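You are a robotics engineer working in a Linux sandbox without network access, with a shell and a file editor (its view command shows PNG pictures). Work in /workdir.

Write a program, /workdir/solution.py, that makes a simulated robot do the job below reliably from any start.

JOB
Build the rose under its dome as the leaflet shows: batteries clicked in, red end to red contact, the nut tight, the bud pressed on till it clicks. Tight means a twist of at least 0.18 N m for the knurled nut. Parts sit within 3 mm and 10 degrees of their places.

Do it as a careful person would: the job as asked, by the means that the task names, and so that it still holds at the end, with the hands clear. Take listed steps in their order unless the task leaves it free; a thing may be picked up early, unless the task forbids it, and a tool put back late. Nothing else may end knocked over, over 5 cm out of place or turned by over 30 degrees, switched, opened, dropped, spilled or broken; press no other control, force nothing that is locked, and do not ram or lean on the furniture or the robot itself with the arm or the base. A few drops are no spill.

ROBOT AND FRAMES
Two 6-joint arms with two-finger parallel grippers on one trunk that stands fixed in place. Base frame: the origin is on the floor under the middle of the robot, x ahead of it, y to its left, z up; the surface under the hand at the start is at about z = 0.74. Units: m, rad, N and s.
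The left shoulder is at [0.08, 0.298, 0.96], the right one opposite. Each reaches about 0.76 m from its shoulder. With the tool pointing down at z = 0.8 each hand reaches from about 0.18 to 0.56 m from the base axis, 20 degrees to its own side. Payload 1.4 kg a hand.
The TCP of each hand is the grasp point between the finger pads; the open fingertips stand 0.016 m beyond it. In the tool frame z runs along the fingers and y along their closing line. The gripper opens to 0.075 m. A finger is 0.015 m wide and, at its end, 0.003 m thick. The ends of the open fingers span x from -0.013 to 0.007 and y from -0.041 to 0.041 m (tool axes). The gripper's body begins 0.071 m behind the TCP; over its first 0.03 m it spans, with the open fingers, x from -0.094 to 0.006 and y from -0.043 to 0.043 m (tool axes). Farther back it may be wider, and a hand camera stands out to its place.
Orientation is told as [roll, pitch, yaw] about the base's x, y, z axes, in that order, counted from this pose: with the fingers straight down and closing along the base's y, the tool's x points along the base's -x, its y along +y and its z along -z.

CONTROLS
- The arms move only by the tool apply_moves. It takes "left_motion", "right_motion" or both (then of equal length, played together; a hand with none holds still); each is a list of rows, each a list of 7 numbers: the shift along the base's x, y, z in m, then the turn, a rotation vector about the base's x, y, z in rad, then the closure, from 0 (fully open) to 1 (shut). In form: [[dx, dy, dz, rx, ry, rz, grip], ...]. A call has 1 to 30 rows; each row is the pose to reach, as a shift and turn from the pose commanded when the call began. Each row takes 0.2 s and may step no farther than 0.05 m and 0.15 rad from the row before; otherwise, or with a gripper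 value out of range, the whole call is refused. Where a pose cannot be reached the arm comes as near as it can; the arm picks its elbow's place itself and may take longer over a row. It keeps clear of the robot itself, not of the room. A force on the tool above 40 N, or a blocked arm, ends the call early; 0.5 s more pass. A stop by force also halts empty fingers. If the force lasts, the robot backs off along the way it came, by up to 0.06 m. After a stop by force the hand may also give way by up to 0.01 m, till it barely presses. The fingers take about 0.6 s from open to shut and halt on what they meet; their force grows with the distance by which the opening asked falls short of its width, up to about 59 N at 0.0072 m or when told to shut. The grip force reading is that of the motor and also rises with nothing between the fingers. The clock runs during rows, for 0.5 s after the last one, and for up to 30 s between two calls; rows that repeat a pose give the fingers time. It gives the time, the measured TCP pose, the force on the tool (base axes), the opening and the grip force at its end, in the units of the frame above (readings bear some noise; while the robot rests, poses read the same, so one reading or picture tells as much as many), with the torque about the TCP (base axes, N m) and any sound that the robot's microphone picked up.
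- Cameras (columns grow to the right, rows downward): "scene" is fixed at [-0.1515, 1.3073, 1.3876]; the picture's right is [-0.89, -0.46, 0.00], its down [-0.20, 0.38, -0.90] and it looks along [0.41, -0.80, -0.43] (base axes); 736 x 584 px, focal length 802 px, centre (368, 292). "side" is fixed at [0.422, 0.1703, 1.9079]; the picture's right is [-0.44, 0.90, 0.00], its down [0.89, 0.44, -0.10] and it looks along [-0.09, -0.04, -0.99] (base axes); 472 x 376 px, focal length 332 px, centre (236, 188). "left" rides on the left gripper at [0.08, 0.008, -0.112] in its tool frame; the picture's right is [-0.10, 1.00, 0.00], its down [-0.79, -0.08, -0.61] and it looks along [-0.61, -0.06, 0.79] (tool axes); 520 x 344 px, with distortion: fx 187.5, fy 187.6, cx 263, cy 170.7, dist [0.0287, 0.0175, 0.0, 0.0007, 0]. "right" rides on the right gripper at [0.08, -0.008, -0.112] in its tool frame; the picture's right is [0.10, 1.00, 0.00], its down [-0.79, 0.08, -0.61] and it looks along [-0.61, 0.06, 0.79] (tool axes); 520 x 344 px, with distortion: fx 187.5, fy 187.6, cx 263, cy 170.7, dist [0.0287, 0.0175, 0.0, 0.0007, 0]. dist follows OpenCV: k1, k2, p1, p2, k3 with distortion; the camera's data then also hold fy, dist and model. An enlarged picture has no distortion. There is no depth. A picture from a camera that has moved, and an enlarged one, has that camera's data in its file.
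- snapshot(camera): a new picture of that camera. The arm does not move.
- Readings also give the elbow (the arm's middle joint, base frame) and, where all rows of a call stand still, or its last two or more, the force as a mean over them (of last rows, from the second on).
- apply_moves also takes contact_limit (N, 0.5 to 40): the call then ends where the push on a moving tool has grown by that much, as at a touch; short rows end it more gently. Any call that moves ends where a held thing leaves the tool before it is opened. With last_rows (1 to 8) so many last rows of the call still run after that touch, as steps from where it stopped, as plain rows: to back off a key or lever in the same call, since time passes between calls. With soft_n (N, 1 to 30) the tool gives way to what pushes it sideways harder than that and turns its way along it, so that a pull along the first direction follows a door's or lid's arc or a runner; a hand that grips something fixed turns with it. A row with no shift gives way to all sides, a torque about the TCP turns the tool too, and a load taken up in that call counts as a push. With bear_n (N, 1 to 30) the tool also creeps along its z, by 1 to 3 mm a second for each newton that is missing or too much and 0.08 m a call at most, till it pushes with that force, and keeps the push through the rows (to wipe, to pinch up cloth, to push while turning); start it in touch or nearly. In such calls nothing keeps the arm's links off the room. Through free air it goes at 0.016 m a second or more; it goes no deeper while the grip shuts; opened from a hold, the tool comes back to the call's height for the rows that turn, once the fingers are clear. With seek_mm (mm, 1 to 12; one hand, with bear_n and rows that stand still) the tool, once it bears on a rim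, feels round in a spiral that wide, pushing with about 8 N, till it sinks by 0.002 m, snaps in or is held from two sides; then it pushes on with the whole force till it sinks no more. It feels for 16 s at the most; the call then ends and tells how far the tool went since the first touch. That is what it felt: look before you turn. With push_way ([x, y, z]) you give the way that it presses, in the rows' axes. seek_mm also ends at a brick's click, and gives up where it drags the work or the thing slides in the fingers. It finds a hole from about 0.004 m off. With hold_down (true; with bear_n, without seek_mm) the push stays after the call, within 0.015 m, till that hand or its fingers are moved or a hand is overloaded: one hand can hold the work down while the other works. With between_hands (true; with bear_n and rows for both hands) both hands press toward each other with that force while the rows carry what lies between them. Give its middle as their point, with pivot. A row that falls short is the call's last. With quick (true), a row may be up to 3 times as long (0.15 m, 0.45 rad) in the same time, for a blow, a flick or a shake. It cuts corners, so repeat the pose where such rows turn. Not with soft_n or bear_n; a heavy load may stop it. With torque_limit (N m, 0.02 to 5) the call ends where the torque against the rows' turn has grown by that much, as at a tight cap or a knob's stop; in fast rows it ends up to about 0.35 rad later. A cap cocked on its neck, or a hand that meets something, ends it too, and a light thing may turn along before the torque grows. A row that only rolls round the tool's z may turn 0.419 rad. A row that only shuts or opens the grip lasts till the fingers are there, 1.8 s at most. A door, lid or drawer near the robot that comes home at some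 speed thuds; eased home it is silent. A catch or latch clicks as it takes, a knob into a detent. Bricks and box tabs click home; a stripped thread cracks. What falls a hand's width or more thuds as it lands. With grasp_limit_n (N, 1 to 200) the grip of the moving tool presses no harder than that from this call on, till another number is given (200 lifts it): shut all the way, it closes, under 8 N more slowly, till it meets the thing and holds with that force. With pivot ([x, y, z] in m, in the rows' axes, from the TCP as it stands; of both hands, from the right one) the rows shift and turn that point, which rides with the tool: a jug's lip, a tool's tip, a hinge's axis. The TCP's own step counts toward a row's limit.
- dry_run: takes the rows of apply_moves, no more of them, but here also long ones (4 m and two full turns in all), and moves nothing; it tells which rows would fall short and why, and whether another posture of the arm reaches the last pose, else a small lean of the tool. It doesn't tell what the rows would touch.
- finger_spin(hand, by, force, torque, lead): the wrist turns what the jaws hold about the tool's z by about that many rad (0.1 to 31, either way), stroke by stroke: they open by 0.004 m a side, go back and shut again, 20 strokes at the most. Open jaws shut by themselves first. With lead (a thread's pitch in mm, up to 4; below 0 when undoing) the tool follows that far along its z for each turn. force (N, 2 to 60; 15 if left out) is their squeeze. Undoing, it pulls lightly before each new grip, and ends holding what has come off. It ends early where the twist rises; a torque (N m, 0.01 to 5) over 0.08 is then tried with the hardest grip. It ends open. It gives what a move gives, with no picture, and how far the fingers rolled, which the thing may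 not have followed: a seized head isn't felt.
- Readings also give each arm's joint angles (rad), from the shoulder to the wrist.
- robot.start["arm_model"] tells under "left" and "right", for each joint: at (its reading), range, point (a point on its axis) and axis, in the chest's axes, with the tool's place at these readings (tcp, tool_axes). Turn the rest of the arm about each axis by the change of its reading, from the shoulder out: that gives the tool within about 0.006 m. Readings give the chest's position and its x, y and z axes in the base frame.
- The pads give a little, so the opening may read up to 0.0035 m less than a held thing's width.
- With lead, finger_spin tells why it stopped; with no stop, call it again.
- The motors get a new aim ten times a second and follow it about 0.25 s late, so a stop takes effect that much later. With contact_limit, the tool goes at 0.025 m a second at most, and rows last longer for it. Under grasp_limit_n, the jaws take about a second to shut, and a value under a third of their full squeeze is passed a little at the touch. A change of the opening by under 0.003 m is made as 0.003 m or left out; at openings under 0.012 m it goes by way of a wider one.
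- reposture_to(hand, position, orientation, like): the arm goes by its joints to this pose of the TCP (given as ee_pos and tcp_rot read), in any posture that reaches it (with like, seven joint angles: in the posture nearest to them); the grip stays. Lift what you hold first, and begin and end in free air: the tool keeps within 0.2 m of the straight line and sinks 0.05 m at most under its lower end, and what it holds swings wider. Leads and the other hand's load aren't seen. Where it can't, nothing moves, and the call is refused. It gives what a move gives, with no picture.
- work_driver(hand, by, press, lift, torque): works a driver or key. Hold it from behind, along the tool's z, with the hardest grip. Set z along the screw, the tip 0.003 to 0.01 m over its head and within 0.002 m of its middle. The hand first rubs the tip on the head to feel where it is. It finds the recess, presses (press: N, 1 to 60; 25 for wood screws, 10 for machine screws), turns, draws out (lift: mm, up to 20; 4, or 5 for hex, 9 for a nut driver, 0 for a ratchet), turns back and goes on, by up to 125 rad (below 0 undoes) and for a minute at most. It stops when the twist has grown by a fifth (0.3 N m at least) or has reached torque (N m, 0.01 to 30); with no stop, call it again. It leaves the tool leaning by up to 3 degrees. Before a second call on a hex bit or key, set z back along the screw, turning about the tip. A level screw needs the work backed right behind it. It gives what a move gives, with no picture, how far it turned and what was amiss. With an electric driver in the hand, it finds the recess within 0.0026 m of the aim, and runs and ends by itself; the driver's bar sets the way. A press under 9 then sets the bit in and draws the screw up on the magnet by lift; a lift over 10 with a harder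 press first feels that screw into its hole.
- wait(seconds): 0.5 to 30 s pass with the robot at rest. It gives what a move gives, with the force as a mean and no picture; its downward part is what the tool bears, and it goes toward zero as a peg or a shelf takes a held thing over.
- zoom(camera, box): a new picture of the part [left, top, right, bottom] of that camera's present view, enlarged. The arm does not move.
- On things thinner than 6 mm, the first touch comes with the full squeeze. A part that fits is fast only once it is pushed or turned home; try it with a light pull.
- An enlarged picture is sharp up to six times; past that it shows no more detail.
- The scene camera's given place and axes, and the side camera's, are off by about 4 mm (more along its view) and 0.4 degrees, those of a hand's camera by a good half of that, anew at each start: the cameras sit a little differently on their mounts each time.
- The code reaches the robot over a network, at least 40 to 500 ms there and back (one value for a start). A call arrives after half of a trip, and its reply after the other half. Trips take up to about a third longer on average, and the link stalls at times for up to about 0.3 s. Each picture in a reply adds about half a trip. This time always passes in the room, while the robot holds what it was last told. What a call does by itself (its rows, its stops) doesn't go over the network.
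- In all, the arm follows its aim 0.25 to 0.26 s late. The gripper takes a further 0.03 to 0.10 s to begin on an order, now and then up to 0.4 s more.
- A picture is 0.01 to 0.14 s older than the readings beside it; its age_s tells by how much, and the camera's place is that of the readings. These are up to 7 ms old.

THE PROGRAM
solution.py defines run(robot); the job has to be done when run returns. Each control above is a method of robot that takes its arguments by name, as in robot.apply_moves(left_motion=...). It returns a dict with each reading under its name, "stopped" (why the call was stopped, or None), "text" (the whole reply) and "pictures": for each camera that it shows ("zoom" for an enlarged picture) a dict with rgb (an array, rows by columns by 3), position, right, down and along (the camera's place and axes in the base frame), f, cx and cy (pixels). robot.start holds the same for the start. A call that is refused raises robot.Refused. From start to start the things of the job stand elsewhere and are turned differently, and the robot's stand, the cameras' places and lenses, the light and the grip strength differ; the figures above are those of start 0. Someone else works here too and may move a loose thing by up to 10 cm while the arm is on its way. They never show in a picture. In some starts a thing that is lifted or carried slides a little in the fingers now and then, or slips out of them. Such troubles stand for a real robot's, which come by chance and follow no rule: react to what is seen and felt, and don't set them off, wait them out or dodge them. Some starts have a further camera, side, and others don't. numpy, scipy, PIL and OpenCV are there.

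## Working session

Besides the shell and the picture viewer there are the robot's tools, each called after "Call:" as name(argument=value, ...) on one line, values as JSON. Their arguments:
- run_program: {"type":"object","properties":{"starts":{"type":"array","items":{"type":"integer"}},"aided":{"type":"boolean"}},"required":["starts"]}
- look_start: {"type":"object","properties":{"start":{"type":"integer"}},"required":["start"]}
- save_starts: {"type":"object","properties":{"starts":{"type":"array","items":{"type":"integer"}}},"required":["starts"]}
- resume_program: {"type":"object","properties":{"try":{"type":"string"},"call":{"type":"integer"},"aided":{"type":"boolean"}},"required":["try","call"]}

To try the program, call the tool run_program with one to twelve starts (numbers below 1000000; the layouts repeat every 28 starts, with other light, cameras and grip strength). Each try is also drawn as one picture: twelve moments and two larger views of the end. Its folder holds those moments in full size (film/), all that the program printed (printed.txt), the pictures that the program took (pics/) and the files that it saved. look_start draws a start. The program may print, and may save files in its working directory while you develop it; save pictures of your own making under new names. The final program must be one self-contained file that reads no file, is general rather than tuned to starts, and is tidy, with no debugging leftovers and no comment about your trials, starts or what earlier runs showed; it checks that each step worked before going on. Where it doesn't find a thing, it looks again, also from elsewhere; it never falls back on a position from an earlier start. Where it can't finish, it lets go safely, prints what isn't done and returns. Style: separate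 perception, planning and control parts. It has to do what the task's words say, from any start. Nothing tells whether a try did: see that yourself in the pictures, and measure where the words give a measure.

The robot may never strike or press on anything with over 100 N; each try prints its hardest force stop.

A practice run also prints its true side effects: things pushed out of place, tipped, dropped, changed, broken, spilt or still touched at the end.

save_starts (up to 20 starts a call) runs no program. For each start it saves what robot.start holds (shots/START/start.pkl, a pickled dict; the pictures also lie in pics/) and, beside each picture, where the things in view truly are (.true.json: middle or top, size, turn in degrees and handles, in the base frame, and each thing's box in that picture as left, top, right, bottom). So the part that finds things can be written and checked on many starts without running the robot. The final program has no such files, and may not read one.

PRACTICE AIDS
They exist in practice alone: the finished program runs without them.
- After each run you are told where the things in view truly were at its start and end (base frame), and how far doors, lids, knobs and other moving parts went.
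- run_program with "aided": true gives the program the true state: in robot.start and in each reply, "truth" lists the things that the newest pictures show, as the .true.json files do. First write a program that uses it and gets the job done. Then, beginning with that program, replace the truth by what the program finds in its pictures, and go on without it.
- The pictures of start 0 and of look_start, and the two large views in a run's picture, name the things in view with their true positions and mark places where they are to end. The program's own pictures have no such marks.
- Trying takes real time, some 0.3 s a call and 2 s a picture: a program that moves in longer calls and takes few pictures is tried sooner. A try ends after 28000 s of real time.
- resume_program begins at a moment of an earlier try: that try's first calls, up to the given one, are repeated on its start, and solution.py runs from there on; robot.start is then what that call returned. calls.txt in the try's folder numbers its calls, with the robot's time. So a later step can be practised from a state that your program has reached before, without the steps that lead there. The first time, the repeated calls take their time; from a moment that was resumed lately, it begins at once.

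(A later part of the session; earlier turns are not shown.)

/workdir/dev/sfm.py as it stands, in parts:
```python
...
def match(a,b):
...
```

```bash
cd /workdir; cat > dev/t7.py <<'E'
import glob,re,collections,numpy as np
D=collections.defaultdict(list)
for f in sorted(glob.glob('runs/03[1-9]_*/notes.txt')+glob.glob('runs/04*/notes.txt')):
    prev=None
    for l in open(f):
        m=re.match(r'\[(\d+)\] (hold|aim|before handover) ([a-z ]+?) (\d\.\d\d) d\[(\S+) (\S+) (\S+) (\d+)deg\]',l)
        if not m:
            if 'TROUBLE' in l or '=====' in l or 'lowered' in l: prev=None
            continue
        if m[2]!='hold' and prev==m[3]: D[m[3]].append((np.linalg.norm([float(m[i]) for i in (5,6,7)]),int(m[8]),f.split('/')[1],m[1],m[5],m[6],m[7]))
        prev=m[3] if m[2]=='hold' else None
for k,v in D.items():
    a=np.array([x[0] for x in v]); print(k,len(v),np.percentile(a,[50,90]).round(1),[(round(float(x[0]),1),x[1],x[2][:3]+x[2][9:]) for x in sorted(v)[::-1][:6]])
E
python3 dev/t7.py; grep -n -A12 'COVER' src/shapes.py | head -60
```

```text
battery 125 [0.6 1.8] [(6.7, 3, '03441'), (3.4, 0, '03461'), (2.7, 1, '03333'), (2.7, 0, '03587'), (2.6, 1, '03131'), (2.6, 1, '03128')]
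cover 60 [0.4 0.9] [(2.9, 1, '043298'), (1.6, 1, '03129'), (1.5, 0, '04484'), (1.2, 1, '04056'), (1.1, 1, '041103'), (1.0, 1, '03589')]
nut 65 [0.3 0.9] [(3.0, 6, '03130'), (1.7, 1, '03333'), (1.6, 0, '04056'), (1.3, 2, '03333'), (0.9, 1, '03649'), (0.9, 0, '03464')]
stem 65 [0.9 1.6] [(8.1, 27, '03130'), (5.0, 1, '041103'), (2.1, 1, '043119'), (2.1, 1, '043300'), (1.7, 1, '03441'), (1.7, 0, '04165')]
leaf 206 [0.5 1.2] [(4.0, 1, '03649'), (3.3, 1, '04053'), (3.3, 1, '03646'), (3.2, 1, '03463'), (3.1, 1, '03950'), (2.9, 6, '03542')]
calyx 58 [0.5 1.5] [(6.1, 18, '03589'), (2.6, 1, '043301'), (1.7, 12, '03951'), (1.6, 1, '03950'), (1.6, 0, '04165'), (1.6, 1, '03334')]
petal 454 [0.6 1.9] [(5.5, 2, '03332'), (3.9, 7, '03444'), (3.9, 1, '03649'), (3.8, 13, '03648'), (3.6, 7, '03463'), (3.5, 3, '04482')]
large ring 55 [0.4 1.4] [(2.7, 5, '03463'), (2.1, 1, '03334'), (2.0, 1, '04195'), (1.9, 4, '04165'), (1.8, 0, '04483'), (1.6, 0, '043301')]
small ring 52 [0.5 1.2] [(1.9, 1, '03589'), (1.8, 6, '03648'), (1.7, 9, '03542'), (1.7, 1, '03337'), (1.4, 0, '041117'), (1.2, 2, '04162')]
bud 67 [0.6 1.8] [(3.3, 4, '041103'), (3.2, 2, '041115'), (2.4, 3, '03335'), (2.2, 0, '03589'), (2.1, 1, '04481'), (1.9, 0, '03646')]
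dome 51 [0.6 1.2] [(2.8, 3, '041115'), (2.3, 0, '043300'), (2.2, 1, '04484'), (2.0, 0, '03648'), (2.0, 1, '04056'), (1.2, 0, '04476')]
150:COVER = Kind("cover", Mesh(lathe([(8.6, 0), (56, 0), (56, 4), (17, 4), (15, 14), (8.6, 14)], OLIVE, 40, True)), OLIVE, 0)
151-NUT = Kind("nut", Mesh(lathe([(8.4, 0), (15.5, 0), (15.5, 8.4), (14.5, 9.4), (8.4, 9.4)], BRASS, 32, True)), BRASS, 0)
152-STEM = Kind("stem", stem_shape(), GREEN, 4, [(90, 0)])
153-LEAF = Kind("leaf", leaf_shape(), GREEN, 1, [(21, 0), (23.5, 28), (23.5, -28)], 3)
154-CALYX = Kind("calyx", calyx_shape(), GREEN, 4)
155-PETAL = Kind("petal", petal_shape(), RED, 1, [(65.5, 9), (65.5, -9)], 4)
156-LARGE_RING = Kind("large ring", ring_shape(5, 41.6, 25.5, 46.1, 2.95, 0.26), RED, 5)
157-SMALL_RING = Kind("small ring", ring_shape(3, 36.6, 17.5, 76.8, 1.45, 0.09), RED, 3)
158-BUD = Kind("bud", Mesh(lathe([(0, 7), (2.6, 7), (2.6, 0.8), (3.4, 0), (6.2, 0), (6.9, 6), (8.5, 14), (8.5, 25.7),
159-                              (4, 34), (0, 34)], PINK, 20)), PINK, 0, [(90, 0), (0, 0)])
160-DOME = Kind("dome", dome_shape(), BRASS, 0)
161-FAR_BOARD = Kind("far board", far_board_shape(), WOOD)
162-NEAR_BOARD = Kind("near board", near_board_shape(), WOOD)
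```

Call:
run_program(starts=[86,88,90,93,94,96,97,98])

```text
start 86: the program ran to its end; ended at 948 s after 764 calls; force stops 0; side effects: none; picture: runs/045_start86/film.png
truly, at the start (base frame, m): dome base middle [0.461, -0.224, 0.767], turned -85.0 degrees; battery cover middle [0.395, -0.491, 0.747], turned 11.0 degrees; rose stem middle [0.488, -0.065, 0.799], turned -90.0 degrees; rose leaf middle [0.295, 0.12, 0.75], turned -45.0 degrees; rose leaf middle [0.327, -0.245, 0.745], turned -153.0 degrees; rose leaf middle [0.297, -0.142, 0.745], turned -113.0 degrees; rose calyx middle [0.358, -0.035, 0.761], turned 80.0 degrees; outer petal middle [0.445, 0.133, 0.751], turned 3.0 degrees; outer petal middle [0.538, -0.116, 0.744], turned 6.0 degrees; outer petal middle [0.62, 0.167, 0.744], turned 25.0 degrees; outer petal middle [0.468, 0.267, 0.744], turned -143.0 degrees; large petal ring middle [0.662, 0.05, 0.76], turned -166.0 degrees; small petal ring middle [0.274, 0.204, 0.757], turned -85.0 degrees; clear dome middle [0.58, -0.509, 0.831], turned 139.0 degrees; battery middle [0.607, -0.21, 0.747], turned 106.0 degrees; battery middle [0.508, -0.344, 0.747], turned -39.0 degrees
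truly, at the end (base frame, m): dome base middle [0.461, -0.224, 0.767], turned -85.0 degrees; battery cover middle [0.461, -0.224, 0.777], turned 61.0 degrees; rose stem middle [0.462, -0.224, 0.826], turned -85.0 degrees; rose leaf middle [0.44, -0.225, 0.805], turned -175.0 degrees; rose leaf middle [0.464, -0.245, 0.833], turned -85.0 degrees; rose leaf middle [0.46, -0.202, 0.819], turned 95.0 degrees; rose calyx middle [0.462, -0.224, 0.845], turned -84.0 degrees; outer petal middle [0.435, -0.226, 0.869], turned -174.0 degrees; outer petal middle [0.49, -0.22, 0.869], turned 5.0 degrees; outer petal middle [0.465, -0.252, 0.869], turned -85.0 degrees; outer petal middle [0.461, -0.196, 0.869], turned 96.0 degrees; large petal ring middle [0.463, -0.223, 0.875], turned 136.0 degrees; small petal ring middle [0.462, -0.224, 0.882], turned 176.0 degrees; clear dome middle [0.461, -0.223, 0.861], turned 175.0 degrees; battery middle [0.432, -0.226, 0.761], turned -85.0 degrees; battery middle [0.49, -0.221, 0.761], turned -85.0 degrees
The rose stands under its dome.

start 88: the program ran to its end; ended at 827 s after 679 calls; force stops 0; side effects: none; picture: runs/045_start88/film.png
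truly, at the start (base frame, m): dome base middle [0.439, -0.213, 0.767], turned -1.0 degrees; battery cover middle [0.338, -0.503, 0.747], turned 94.0 degrees; rose stem middle [0.448, -0.074, 0.799], turned -91.0 degrees; rose leaf middle [0.309, 0.22, 0.745], turned -90.0 degrees; rose leaf middle [0.37, -0.066, 0.752], turned -9.0 degrees; rose leaf middle [0.225, -0.282, 0.748], turned -32.0 degrees; rose calyx middle [0.224, -0.024, 0.75], turned 180.0 degrees; outer petal middle [0.587, 0.158, 0.744], turned 0.0 degrees; outer petal middle [0.449, 0.275, 0.744], turned -16.0 degrees; outer petal middle [0.719, 0.06, 0.744], turned -124.0 degrees; outer petal middle [0.26, -0.13, 0.744], turned -90.0 degrees; large petal ring middle [0.56, -0.066, 0.76], turned -10.0 degrees; small petal ring middle [0.241, 0.235, 0.757], turned -21.0 degrees; clear dome middle [0.478, -0.476, 0.831], turned -92.0 degrees; battery middle [0.47, -0.587, 0.747], turned -23.0 degrees; battery middle [0.258, -0.601, 0.747], turned 174.0 degrees
truly, at the end (base frame, m): dome base middle [0.44, -0.214, 0.767], turned -3.0 degrees; battery cover middle [0.44, -0.214, 0.777], turned -117.0 degrees; rose stem middle [0.441, -0.214, 0.826], turned -92.0 degrees; rose leaf middle [0.419, -0.213, 0.819], turned 178.0 degrees; rose leaf middle [0.44, -0.236, 0.805], turned -93.0 degrees; rose leaf middle [0.462, -0.215, 0.833], turned -2.0 degrees; rose calyx middle [0.441, -0.214, 0.845], turned -92.0 degrees; outer petal middle [0.443, -0.186, 0.869], turned 88.0 degrees; outer petal middle [0.44, -0.242, 0.869], turned -92.0 degrees; outer petal middle [0.413, -0.213, 0.869], turned 178.0 degrees; outer petal middle [0.469, -0.215, 0.869], turned -2.0 degrees; large petal ring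 middle [0.441, -0.214, 0.875], turned 30.0 degrees; small petal ring middle [0.441, -0.214, 0.882], turned -92.0 degrees; clear dome middle [0.44, -0.213, 0.861], turned -57.0 degrees; battery middle [0.442, -0.185, 0.761], turned -3.0 degrees; battery middle [0.439, -0.243, 0.761], turned -2.0 degrees
front petal: something is in the way of the left hand
The rose stands under its dome.

start 90: the program ran to its end; ended at 1341 s after 856 calls; force stops 0; side effects: none; picture: runs/045_start90/film.png
truly, at the start (base frame, m): dome base middle [0.482, -0.109, 0.767], turned -82.0 degrees; battery cover middle [0.343, -0.411, 0.747], turned -113.0 degrees; rose stem middle [0.484, 0.027, 0.799], turned -85.0 degrees; rose leaf middle [0.286, 0.209, 0.745], turned 109.0 degrees; rose leaf middle [0.356, 0.324, 0.745], turned -21.0 degrees; rose leaf middle [0.274, 0.017, 0.745], turned 73.0 degrees; rose calyx middle [0.359, 0.218, 0.761], turned 84.0 degrees; outer petal middle [0.769, 0.154, 0.744], turned -177.0 degrees; outer petal middle [0.727, 0.262, 0.744], turned -156.0 degrees; outer petal middle [0.75, 0.027, 0.744], turned 132.0 degrees; outer petal middle [0.535, -0.205, 0.744], turned -59.0 degrees; large petal ring middle [0.596, 0.051, 0.76], turned 103.0 degrees; small petal ring middle [0.569, 0.326, 0.757], turned 41.0 degrees; clear dome middle [0.497, -0.452, 0.831], turned 178.0 degrees; battery middle [0.338, -0.136, 0.747], turned 22.0 degrees; battery middle [0.511, -0.348, 0.747], turned 48.0 degrees
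truly, at the end (base frame, m): dome base middle [0.481, -0.109, 0.767], turned -83.0 degrees; battery cover middle [0.48, -0.109, 0.777], turned 105.0 degrees; rose stem middle [0.48, -0.108, 0.826], turned -82.0 degrees; rose leaf middle [0.483, -0.129, 0.833], turned -82.0 degrees; rose leaf middle [0.477, -0.087, 0.819], turned 98.0 degrees; rose leaf middle [0.459, -0.111, 0.805], turned -172.0 degrees; rose calyx middle [0.48, -0.108, 0.845], turned 98.0 degrees; outer petal middle [0.483, -0.135, 0.869], turned -82.0 degrees; outer petal middle [0.476, -0.08, 0.869], turned 98.0 degrees; outer petal middle [0.695, 0.052, 0.744], turned -112.0 degrees; outer petal middle [0.508, -0.104, 0.869], turned 8.0 degrees; large petal ring middle [0.597, 0.052, 0.76], turned 102.0 degrees; small petal ring middle [0.569, 0.326, 0.757], turned 41.0 degrees; clear dome middle [0.497, -0.452, 0.831], turned 178.0 degrees; battery middle [0.509, -0.105, 0.761], turned -83.0 degrees; battery middle [0.452, -0.112, 0.761], turned -83.0 degrees
left petal: the fingers missed the petal
left petal: the fingers missed the petal
front petal: the petal is not where it was
front petal: the petal cannot be picked up
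front petal: the petal cannot be picked up
front petal: the petal cannot be picked up
front petal: the petal cannot be picked up
front petal: the petal cannot be picked up
front petal: the petal is not where it was
front petal: the petal cannot be picked up
front petal: the petal is not where it was
front petal: the fingers missed the petal
Not done: front petal, large ring, small ring, bud, dome

start 93: the program ran to its end; ended at 1495 s after 1139 calls; force stops 0; side effects: none; picture: runs/045_start93/film.png
truly, at the start (base frame, m): dome base middle [0.546, -0.33, 0.767], turned 156.0 degrees; battery cover middle [0.386, -0.632, 0.747], turned -140.0 degrees; rose stem middle [0.488, -0.165, 0.799], turned -90.0 degrees; rose leaf middle [0.281, -0.112, 0.745], turned 177.0 degrees; rose leaf middle [0.312, -0.321, 0.745], turned -18.0 degrees; rose leaf middle [0.397, -0.24, 0.745], turned -128.0 degrees; rose calyx middle [0.393, -0.023, 0.761], turned 10.0 degrees; outer petal middle [0.367, 0.151, 0.744], turned 3.0 degrees; outer petal middle [0.692, -0.053, 0.744], turned 113.0 degrees; outer petal middle [0.263, -0.228, 0.744], turned -13.0 degrees; outer petal middle [0.615, 0.047, 0.744], turned 142.0 degrees; large petal ring middle [0.309, 0.147, 0.76], turned 11.0 degrees; small petal ring middle [0.654, 0.047, 0.757], turned -29.0 degrees; clear dome middle [0.571, -0.543, 0.831], turned -8.0 degrees; battery middle [0.434, -0.474, 0.747], turned -17.0 degrees; battery middle [0.283, -0.414, 0.747], turned -137.0 degrees
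truly, at the end (base frame, m): dome base middle [0.547, -0.33, 0.767], turned 156.0 degrees; battery cover middle [0.546, -0.33, 0.777], turned -44.0 degrees; rose stem middle [0.547, -0.33, 0.826], turned -114.0 degrees; rose leaf middle [0.527, -0.321, 0.833], turned 155.0 degrees; rose leaf middle [0.566, -0.339, 0.819], turned -25.0 degrees; rose leaf middle [0.556, -0.31, 0.805], turned 65.0 degrees; rose calyx middle [0.547, -0.33, 0.845], turned -24.0 degrees; outer petal middle [0.573, -0.341, 0.869], turned -24.0 degrees; outer petal middle [0.521, -0.318, 0.869], turned 156.0 degrees; outer petal middle [0.558, -0.304, 0.869], turned 66.0 degrees; outer petal middle [0.536, -0.355, 0.869], turned -114.0 degrees; large petal ring middle [0.547, -0.329, 0.875], turned -30.0 degrees; small petal ring middle [0.547, -0.33, 0.882], turned -27.0 degrees; clear dome middle [0.547, -0.329, 0.861], turned 22.0 degrees; battery middle [0.535, -0.356, 0.761], turned 155.0 degrees; battery middle [0.559, -0.304, 0.761], turned 154.0 degrees
stem: the stem does not go in
stem: the stem does not go in
stem: the stem does not go in
right leaf: stopped in row 4 (left hand): the arm was blocked; the commanded pose is now the measured one
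The rose stands under its dome.

start 94: the program ran to its end; ended at 1205 s after 800 calls; force stops 0; side effects: none; picture: runs/045_start94/film.png
truly, at the start (base frame, m): dome base middle [0.448, -0.207, 0.767], turned -94.0 degrees; battery cover middle [0.423, -0.562, 0.747], turned 168.0 degrees; rose stem middle [0.509, -0.072, 0.799], turned -90.0 degrees; rose leaf middle [0.387, 0.243, 0.745], turned -80.0 degrees; rose leaf middle [0.439, 0.187, 0.745], turned -73.0 degrees; rose leaf middle [0.326, 0.07, 0.752], turned -179.0 degrees; rose calyx middle [0.431, -0.075, 0.761], turned 163.0 degrees; outer petal middle [0.586, -0.209, 0.744], turned 22.0 degrees; outer petal middle [0.716, 0.114, 0.744], turned 174.0 degrees; outer petal middle [0.505, 0.197, 0.744], turned 41.0 degrees; outer petal middle [0.59, -0.09, 0.76], turned -172.0 degrees; large petal ring middle [0.632, 0.223, 0.76], turned -6.0 degrees; small petal ring middle [0.323, -0.233, 0.757], turned 179.0 degrees; clear dome middle [0.618, -0.524, 0.831], turned 17.0 degrees; battery middle [0.488, -0.342, 0.747], turned 147.0 degrees; battery middle [0.274, -0.225, 0.747], turned -90.0 degrees
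truly, at the end (base frame, m): dome base middle [0.448, -0.207, 0.767], turned -94.0 degrees; battery cover middle [0.448, -0.207, 0.777], turned -91.0 degrees; rose stem middle [0.448, -0.207, 0.826], turned -94.0 degrees; rose leaf middle [0.426, -0.205, 0.805], turned 176.0 degrees; rose leaf middle [0.449, -0.185, 0.819], turned 87.0 degrees; rose leaf middle [0.446, -0.228, 0.833], turned -93.0 degrees; rose calyx middle [0.447, -0.207, 0.845], turned -4.0 degrees; outer petal middle [0.475, -0.209, 0.869], turned -4.0 degrees; outer petal middle [0.42, -0.205, 0.869], turned 176.0 degrees; outer petal middle [0.448, -0.179, 0.869], turned 86.0 degrees; outer petal middle [0.446, -0.235, 0.869], turned -94.0 degrees; large petal ring middle [0.447, -0.207, 0.875], turned -65.0 degrees; small petal ring middle [0.447, -0.207, 0.882], turned 82.0 degrees; clear dome middle [0.446, -0.206, 0.861], turned 54.0 degrees; battery middle [0.476, -0.209, 0.761], turned -94.0 degrees; battery middle [0.419, -0.205, 0.761], turned -94.0 degrees
back petal: the fingers missed the petal
The rose stands under its dome.

start 96: the program ran to its end; ended at 1285 s after 925 calls; force stops 0; side effects: none; picture: runs/045_start96/film.png
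truly, at the start (base frame, m): dome base middle [0.518, -0.293, 0.767], turned 9.0 degrees; battery cover middle [0.389, -0.632, 0.747], turned 109.0 degrees; rose stem middle [0.488, -0.165, 0.799], turned -90.0 degrees; rose leaf middle [0.351, 0.061, 0.762], turned 155.0 degrees; rose leaf middle [0.35, -0.032, 0.757], turned -137.0 degrees; rose leaf middle [0.307, -0.117, 0.75], turned -5.0 degrees; rose calyx middle [0.36, -0.21, 0.75], turned -149.0 degrees; outer petal middle [0.444, 0.011, 0.751], turned 12.0 degrees; outer petal middle [0.606, 0.042, 0.744], turned 28.0 degrees; outer petal middle [0.635, 0.141, 0.744], turned 149.0 degrees; outer petal middle [0.67, 0.009, 0.744], turned -114.0 degrees; large petal ring middle [0.342, 0.128, 0.76], turned 178.0 degrees; small petal ring middle [0.301, -0.264, 0.757], turned -123.0 degrees; clear dome middle [0.494, -0.469, 0.831], turned 9.0 degrees; battery middle [0.367, -0.329, 0.747], turned -70.0 degrees; battery middle [0.345, -0.409, 0.747], turned 10.0 degrees
truly, at the end (base frame, m): dome base middle [0.517, -0.293, 0.767], turned 9.0 degrees; battery cover middle [0.517, -0.294, 0.777], turned 41.0 degrees; rose stem middle [0.518, -0.293, 0.826], turned -82.0 degrees; rose leaf middle [0.497, -0.297, 0.819], turned -171.0 degrees; rose leaf middle [0.52, -0.315, 0.805], turned -83.0 degrees; rose leaf middle [0.539, -0.29, 0.833], turned 9.0 degrees; rose calyx middle [0.518, -0.293, 0.845], turned -170.0 degrees; outer petal middle [0.546, -0.288, 0.869], turned 10.0 degrees; outer petal middle [0.491, -0.298, 0.869], turned -170.0 degrees; outer petal middle [0.514, -0.266, 0.869], turned 100.0 degrees; outer petal middle [0.522, -0.321, 0.869], turned -80.0 degrees; large petal ring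 middle [0.518, -0.293, 0.875], turned -139.0 degrees; small petal ring middle [0.519, -0.293, 0.882], turned -114.0 degrees; clear dome middle [0.516, -0.293, 0.861], turned 41.0 degrees; battery middle [0.522, -0.322, 0.761], turned 9.0 degrees; battery middle [0.513, -0.265, 0.761], turned 8.0 degrees
back petal: the fingers missed the petal
bud: no hand can seat the bud
bud: it does not click
The rose stands under its dome.

start 97: the program ran to its end; ended at 1049 s after 721 calls; force stops 0; side effects: none; picture: runs/045_start97/film.png
truly, at the start (base frame, m): dome base middle [0.476, -0.084, 0.767], turned -90.0 degrees; battery cover middle [0.347, -0.423, 0.747], turned 16.0 degrees; rose stem middle [0.488, 0.035, 0.799], turned -90.0 degrees; rose leaf middle [0.338, 0.344, 0.745], turned 71.0 degrees; rose leaf middle [0.341, -0.118, 0.745], turned -32.0 degrees; rose leaf middle [0.269, 0.025, 0.745], turned -96.0 degrees; rose calyx middle [0.28, 0.179, 0.75], turned 37.0 degrees; outer petal middle [0.619, 0.083, 0.744], turned -1.0 degrees; outer petal middle [0.763, 0.192, 0.744], turned 131.0 degrees; outer petal middle [0.598, 0.225, 0.744], turned 71.0 degrees; outer petal middle [0.52, 0.314, 0.744], turned 88.0 degrees; large petal ring middle [0.633, 0.166, 0.76], turned -116.0 degrees; small petal ring middle [0.444, 0.147, 0.757], turned 16.0 degrees; clear dome middle [0.558, -0.465, 0.831], turned 141.0 degrees; battery middle [0.591, -0.312, 0.747], turned -85.0 degrees; battery middle [0.477, -0.217, 0.747], turned -2.0 degrees
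truly, at the end (base frame, m): dome base middle [0.476, -0.085, 0.767], turned -90.0 degrees; battery cover middle [0.476, -0.085, 0.777], turned 135.0 degrees; rose stem middle [0.476, -0.085, 0.826], turned -90.0 degrees; rose leaf middle [0.476, -0.107, 0.833], turned -90.0 degrees; rose leaf middle [0.476, -0.064, 0.819], turned 90.0 degrees; rose leaf middle [0.455, -0.085, 0.805], turned 180.0 degrees; rose calyx middle [0.476, -0.085, 0.845], turned 0.0 degrees; outer petal middle [0.505, -0.085, 0.868], turned 0.0 degrees; outer petal middle [0.764, 0.128, 0.749], turned 115.0 degrees; outer petal middle [0.477, -0.113, 0.869], turned -90.0 degrees; outer petal middle [0.476, -0.057, 0.869], turned 90.0 degrees; large petal ring middle [0.631, 0.165, 0.76], turned -118.0 degrees; small petal ring middle [0.444, 0.147, 0.757], turned 16.0 degrees; clear dome middle [0.558, -0.465, 0.831], turned 141.0 degrees; battery middle [0.447, -0.085, 0.761], turned -91.0 degrees; battery middle [0.505, -0.085, 0.761], turned -90.0 degrees
left petal: the petal is not where it was
front petal: the petal is not where it was
front petal: stopped in row 5 (left hand): the held thing left the tool; the commanded pose is now the measured one
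front petal: the petal is not where it was
front petal: the fingers missed the petal
front petal: the fingers missed the petal
front petal: the petal cannot be picked up
front petal: the petal cannot be picked up
front petal: the fingers missed the petal
front petal: the fingers missed the petal
front petal: the fingers missed the petal
Not done: front petal, large ring, small ring, bud, dome

start 98: the program ran to its end; ended at 1301 s after 766 calls; force stops 0; side effects: none; picture: runs/045_start98/film.png
truly, at the start (base frame, m): dome base middle [0.465, -0.181, 0.767], turned -79.0 degrees; battery cover middle [0.304, -0.483, 0.747], turned -31.0 degrees; rose stem middle [0.486, -0.042, 0.799], turned -91.0 degrees; rose leaf middle [0.352, 0.182, 0.757], turned 158.0 degrees; rose leaf middle [0.314, 0.284, 0.745], turned -100.0 degrees; rose leaf middle [0.296, 0.009, 0.752], turned 96.0 degrees; rose calyx middle [0.292, -0.074, 0.752], turned -64.0 degrees; outer petal middle [0.529, 0.276, 0.744], turned 24.0 degrees; outer petal middle [0.444, 0.114, 0.751], turned 0.0 degrees; outer petal middle [0.586, -0.176, 0.744], turned -39.0 degrees; outer petal middle [0.738, 0.278, 0.744], turned -145.0 degrees; large petal ring middle [0.627, 0.126, 0.76], turned -1.0 degrees; small petal ring middle [0.474, 0.247, 0.754], turned 31.0 degrees; clear dome middle [0.497, -0.411, 0.831], turned 7.0 degrees; battery middle [0.605, -0.299, 0.747], turned 165.0 degrees; battery middle [0.325, -0.233, 0.747], turned -42.0 degrees
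truly, at the end (base frame, m): dome base middle [0.466, -0.181, 0.767], turned -79.0 degrees; battery cover middle [0.465, -0.18, 0.777], turned -110.0 degrees; rose stem middle [0.465, -0.18, 0.826], turned -80.0 degrees; rose leaf middle [0.461, -0.159, 0.819], turned 101.0 degrees; rose leaf middle [0.444, -0.184, 0.805], turned -170.0 degrees; rose leaf middle [0.469, -0.201, 0.833], turned -80.0 degrees; rose calyx middle [0.465, -0.179, 0.845], turned 101.0 degrees; outer petal middle [0.46, -0.152, 0.869], turned 101.0 degrees; outer petal middle [0.47, -0.207, 0.869], turned -79.0 degrees; outer petal middle [0.493, -0.174, 0.869], turned 11.0 degrees; outer petal middle [0.438, -0.185, 0.869], turned -169.0 degrees; large petal ring middle [0.465, -0.179, 0.875], turned -90.0 degrees; small petal ring middle [0.465, -0.179, 0.882], turned -140.0 degrees; clear dome middle [0.464, -0.18, 0.861], turned -21.0 degrees; battery middle [0.437, -0.186, 0.761], turned -80.0 degrees; battery middle [0.494, -0.175, 0.761], turned -78.0 degrees
left leaf: the fingers missed the leaf
left leaf: the leaf is not where it was
The rose stands under its dome.
```

```bash
cd /workdir; awk '/===== calyx/{p=1} p' runs/045_start90/notes.txt | cut -c1-150 | grep -v -e regain -e ' raw ' -e hover -e lowered -e ' down ' | head -150
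```

```text
[454] ===== calyx t=598
[455] PLAN back petal right 0.4 3.8 w 45.6 makeshift None
[458] before pick petal 0.87 d[-0.8 0.5 -0.0 1deg] ri/si
[459] at grasp [ 0.4 -1.1 0.4] elbow 1.28
[460] shut 43.8 16.5
[463] hold petal 0.89 d[0.1 -0.6 -2.1 3deg] ri/sc
[467] PLAN back petal right 3.4 10.2 w 4.0 None
[470] before pick petal 0.87 d[-0.1 0.8 -4.8 4deg] ri/sc
[472] at grasp [-0.1 -0.9 0. ] elbow 2.12
[473] shut 2.9 57.1
[476] hold petal 0.79 d[-2.9 -0.3 -0.1 3deg] ri/sc
[481] before handover petal 0.86 d[-0.3 0.4 -0.4 3deg] le/sc/si
[482] at grasp [-0.5 0.6 0.8] elbow 1.54
[483] shut 2.9 35.0
[487] hold petal 0.83 d[-1.3 -0.5 -0.3 2deg] le/ri
[487] seat 0.2 43.6 0.0
[493] aim petal 0.84 d[4.0 0.2 -0.1 14deg] calyx 0.72 d[0.0 -0.3 0.3 1deg] all 0.76 le/ri/si
[497] aim petal 0.84 d[3.1 -0.3 2.4 11deg] calyx 0.70 d[0.1 -0.2 -0.6 0deg] all 0.74 le/ri/si
[505] CHECK petal 0.83 d[0.2 -1.1 -5.6 3deg] calyx 0.76 d[-0.0 0.1 0.4 1deg] [ 0.2 -1.1 0.4] 3 le/ri/si
[505] ===== back petal t=676
[506] PLAN right petal left 1.1 46.4 w 45.4 makeshift None
[509] before pick petal 0.88 d[-1.2 0.1 -3.1 0deg] le/sc
[509] PLAN right petal left 2.4 62.6 w 2.5 makeshift None
[512] before pick petal 0.86 d[-1.2 -1.0 -2.3 1deg] le/si
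[514] at grasp [-0. -0.2 -0.4] elbow 0.80
[515] shut 1.0 56.9
[518] hold petal 0.81 d[4.6 7.0 -0.1 19deg] le/si
[522] PLAN right petal right 4.6 12.4 w 4.0 None
[526] before pick petal 0.84 d[0.1 1.4 0.8 12deg] ri/sc
[528] at grasp [-0.4 -1. -0.2] elbow 2.24
[529] shut 2.6 57.0
[532] hold petal 0.86 d[4.0 -0.3 -0.5 0deg] ri/sc
[537] before handover petal 0.83 d[0.1 -0.2 -0.6 0deg] le/ri/sc
[538] at grasp [-0.9 -0.8 0.2] elbow 2.15
[539] shut 3.5 34.9
[543] hold petal 0.84 d[2.4 -1.3 -0.2 4deg] le/ri
[543] seat 0.4 63.3 0.0
[549] aim petal 0.88 d[0.6 -0.1 -0.7 1deg] calyx 0.72 d[-0.0 0.1 0.1 1deg] all 0.78 le/si/sc
[560] CHECK petal 0.88 d[-0.2 1.5 0.9 7deg] calyx 0.72 d[-0.1 -0.1 -0.1 2deg] [-0.2 1.5 0.9] 7 le/si/sc
[560] ===== right petal t=766
[561] PLAN left petal left 1.8 55.1 w 4.5 makeshift None
[564] before pick petal 0.87 d[-0.6 0.1 -0.3 0deg] le/sc
[565] at grasp [-0.9 -1. -0.7] elbow 0.83
[566] shut 0.0 0.3
[568] TROUBLE the fingers missed the petal
[569] moved petal 220.9 109.6
[587] refit petal 0.21
[587] [0.7075 0.2544] [('petal', 0.63), ('petal', 0.63), ('petal', 0.37), ('petal', 0.31), ('petal', 0.28)]
[587] [0.7223 0.2514] [('petal', 0.63), ('petal', 0.63), ('petal', 0.35), ('petal', 0.35), ('petal', 0.33)]
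[587] found petal 0.63 [722.3 251.4 743.9] 5.4
[587] PLAN left petal left 0.9 44.7 w 45.6 makeshift None
[590] before pick petal 0.86 d[-1.0 0.1 -3.4 1deg] le/sc
[590] PLAN left petal left 2.0 47.6 w 4.2 makeshift None
[593] before pick petal 0.88 d[-0.7 0.3 0.2 0deg] le/sc
[594] at grasp [-0.7 0.6 1.4] elbow 0.89
[595] shut 0.0 28.3
[597] TROUBLE the fingers missed the petal
[598] PLAN left petal left 1.9 52.8 w 4.2 makeshift None
[601] before pick petal 0.89 d[3.0 -1.8 -1.5 6deg] le/sc
[601] PLAN left petal left 1.7 55.0 w 4.4 makeshift None
[604] before pick petal 0.88 d[0.4 -0.6 -0.5 0deg] le/sc
[605] at grasp [ 0.4 -0. 0.5] elbow 0.73
[606] shut 2.9 35.1
[609] hold petal 0.87 d[-0.3 1.0 -2.7 13deg] le/sc
[613] PLAN left petal right 3.9 7.0 w 4.0 None
[617] before pick petal 0.86 d[-0.9 1.1 0.5 17deg] ri/sc
[618] at grasp [-1. 0.5 0.9] elbow 2.41
[619] shut 2.9 38.4
[622] hold petal 0.87 d[3.9 -0.5 -5.0 6deg] ri/sc
[627] before handover petal 0.84 d[0.3 -0.1 -0.1 1deg] le/ri/sc
[628] at grasp [0.9 1.3 0.2] elbow 2.25
[629] shut 2.9 35.0
[633] hold petal 0.80 d[0.8 0.5 -0.3 1deg] le/ri
[633] seat 0.1 22.9 0.0
[639] aim petal 0.76 d[0.3 0.2 -0.5 1deg] calyx 0.72 d[0.0 0.2 0.2 3deg] all 0.71 le/sc/ri
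[647] CHECK petal 0.85 d[0.8 -0.1 0.1 3deg] calyx 0.71 d[-0.3 0.1 -0.2 3deg] [ 0.8 -0.1 0.1] 3 le/sc
[647] ===== left petal t=912
[648] PLAN front petal left 1.9 60.7 w 0.0 makeshift [-42.4 42.4 0. ]
[652] before pick petal 0.84 d[-1.3 -0.2 -2.2 1deg] le/si
[653] on it [0.9 -0.1 0.7 0deg]
[654] dragged [-2.1 -1.8 -4.4 1deg]
[657] before pick petal 0.17 d[0.2 0.0 -0.2 9deg] le/si
[657] TROUBLE the petal is not where it was
[676] refit large ring 0.74
[676] refit petal 0.05
[676] [0.7363 0.0314] [('petal', 0.66), ('petal', 0.6), ('petal', 0.39), ('petal', 0.38), ('petal', 0.37)]
[676] [0.7521 0.0258] [('petal', 0.7), ('petal', 0.58), ('petal', 0.4)]
[676] found petal 0.70 [752.1 25.8 744.3] 6.2
[676] TROUBLE the petal cannot be picked up
[693] refit petal 0.66
[693] TROUBLE the petal cannot be picked up
[710] refit petal 0.72
[710] TROUBLE the petal cannot be picked up
[727] refit petal 0.58
[727] TROUBLE the petal cannot be picked up
[744] refit petal 0.54
[744] TROUBLE the petal cannot be picked up
[761] refit petal 0.6
[761] PLAN front petal left 2.3 61.3 w 0.0 makeshift [-42.4 42.4 0. ]
[764] before pick petal 0.84 d[-0.5 -0.0 -0.3 1deg] le/si
[765] on it [0.4 -0.1 -1.1 0deg]
[766] dragged [-0.0 -1.8 -1.2 0deg]
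[769] before pick petal 0.10 d[1.3 0.2 -2.7 5deg] le/si
[769] TROUBLE the petal is not where it was
[788] refit large ring 0.76
[788] refit petal 0.01
[788] [0.7327 0.0361] [('petal', 0.74), ('petal', 0.59), ('petal', 0.46)]
[788] found petal 0.74 [746.6 32. 744.3] 6.2
[788] PLAN front petal left 1.6 60.9 w 0.0 makeshift [-55.4 23. 0. ]
[791] before pick petal 0.84 d[-1.3 -1.0 -2.3 1deg] le/si
[791] PLAN front petal left 2.0 62.3 w 0.0 makeshift [ 0. 60. 0.]
[794] before pick petal 0.83 d[-0.4 0.7 -0.2 1deg] le/si
[794] TROUBLE the petal cannot be picked up
[813] refit petal 0.63
[813] PLAN front petal left 1.8 60.5 w 0.0 makeshift [-55.4 23. 0. ]
[816] before pick petal 0.85 d[-0.8 -0.7 -0.4 1deg] le/si
[817] on it [0.6 -0.2 -0.0 0deg]
[818] dragged [-1.3 2.1 -2.9 0deg]
[821] before pick petal 0.19 d[2.8 -2.6 -1.9 16deg] le/si
[821] TROUBLE the petal is not where it was
[840] refit large ring 0.51
[840] refit petal 0.07
[840] [0.7143 0.0423] [('petal', 0.69), ('petal', 0.58), ('petal', 0.36)]
[840] found petal 0.69 [725.9 38.4 743.9] 8.2
[840] PLAN front petal left 0.6 59.2 w 0.0 makeshift [-42.4 42.4 0. ]
[843] before pick petal 0.91 d[-1.0 -0.6 -1.6 2deg] le/si
[844] on it [-0.4 -0.0 -0.1 0deg]
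[845] dragged [-3.5 -0.9 -3.1 1deg]
[848] before pick petal 0.88 d[6.4 -3.5 -2.8 12deg] le/si
[848] PLAN front petal left 2.5 50.5 w 3.7 makeshift None
[851] before pick petal 0.88 d[-0.3 0.2 -0.5 1deg] le/si
[852] at grasp [ 0.7 1.4 -0.6] elbow 0.71
[853] shut 0.0 9.2
[855] TROUBLE the fingers missed the petal
```

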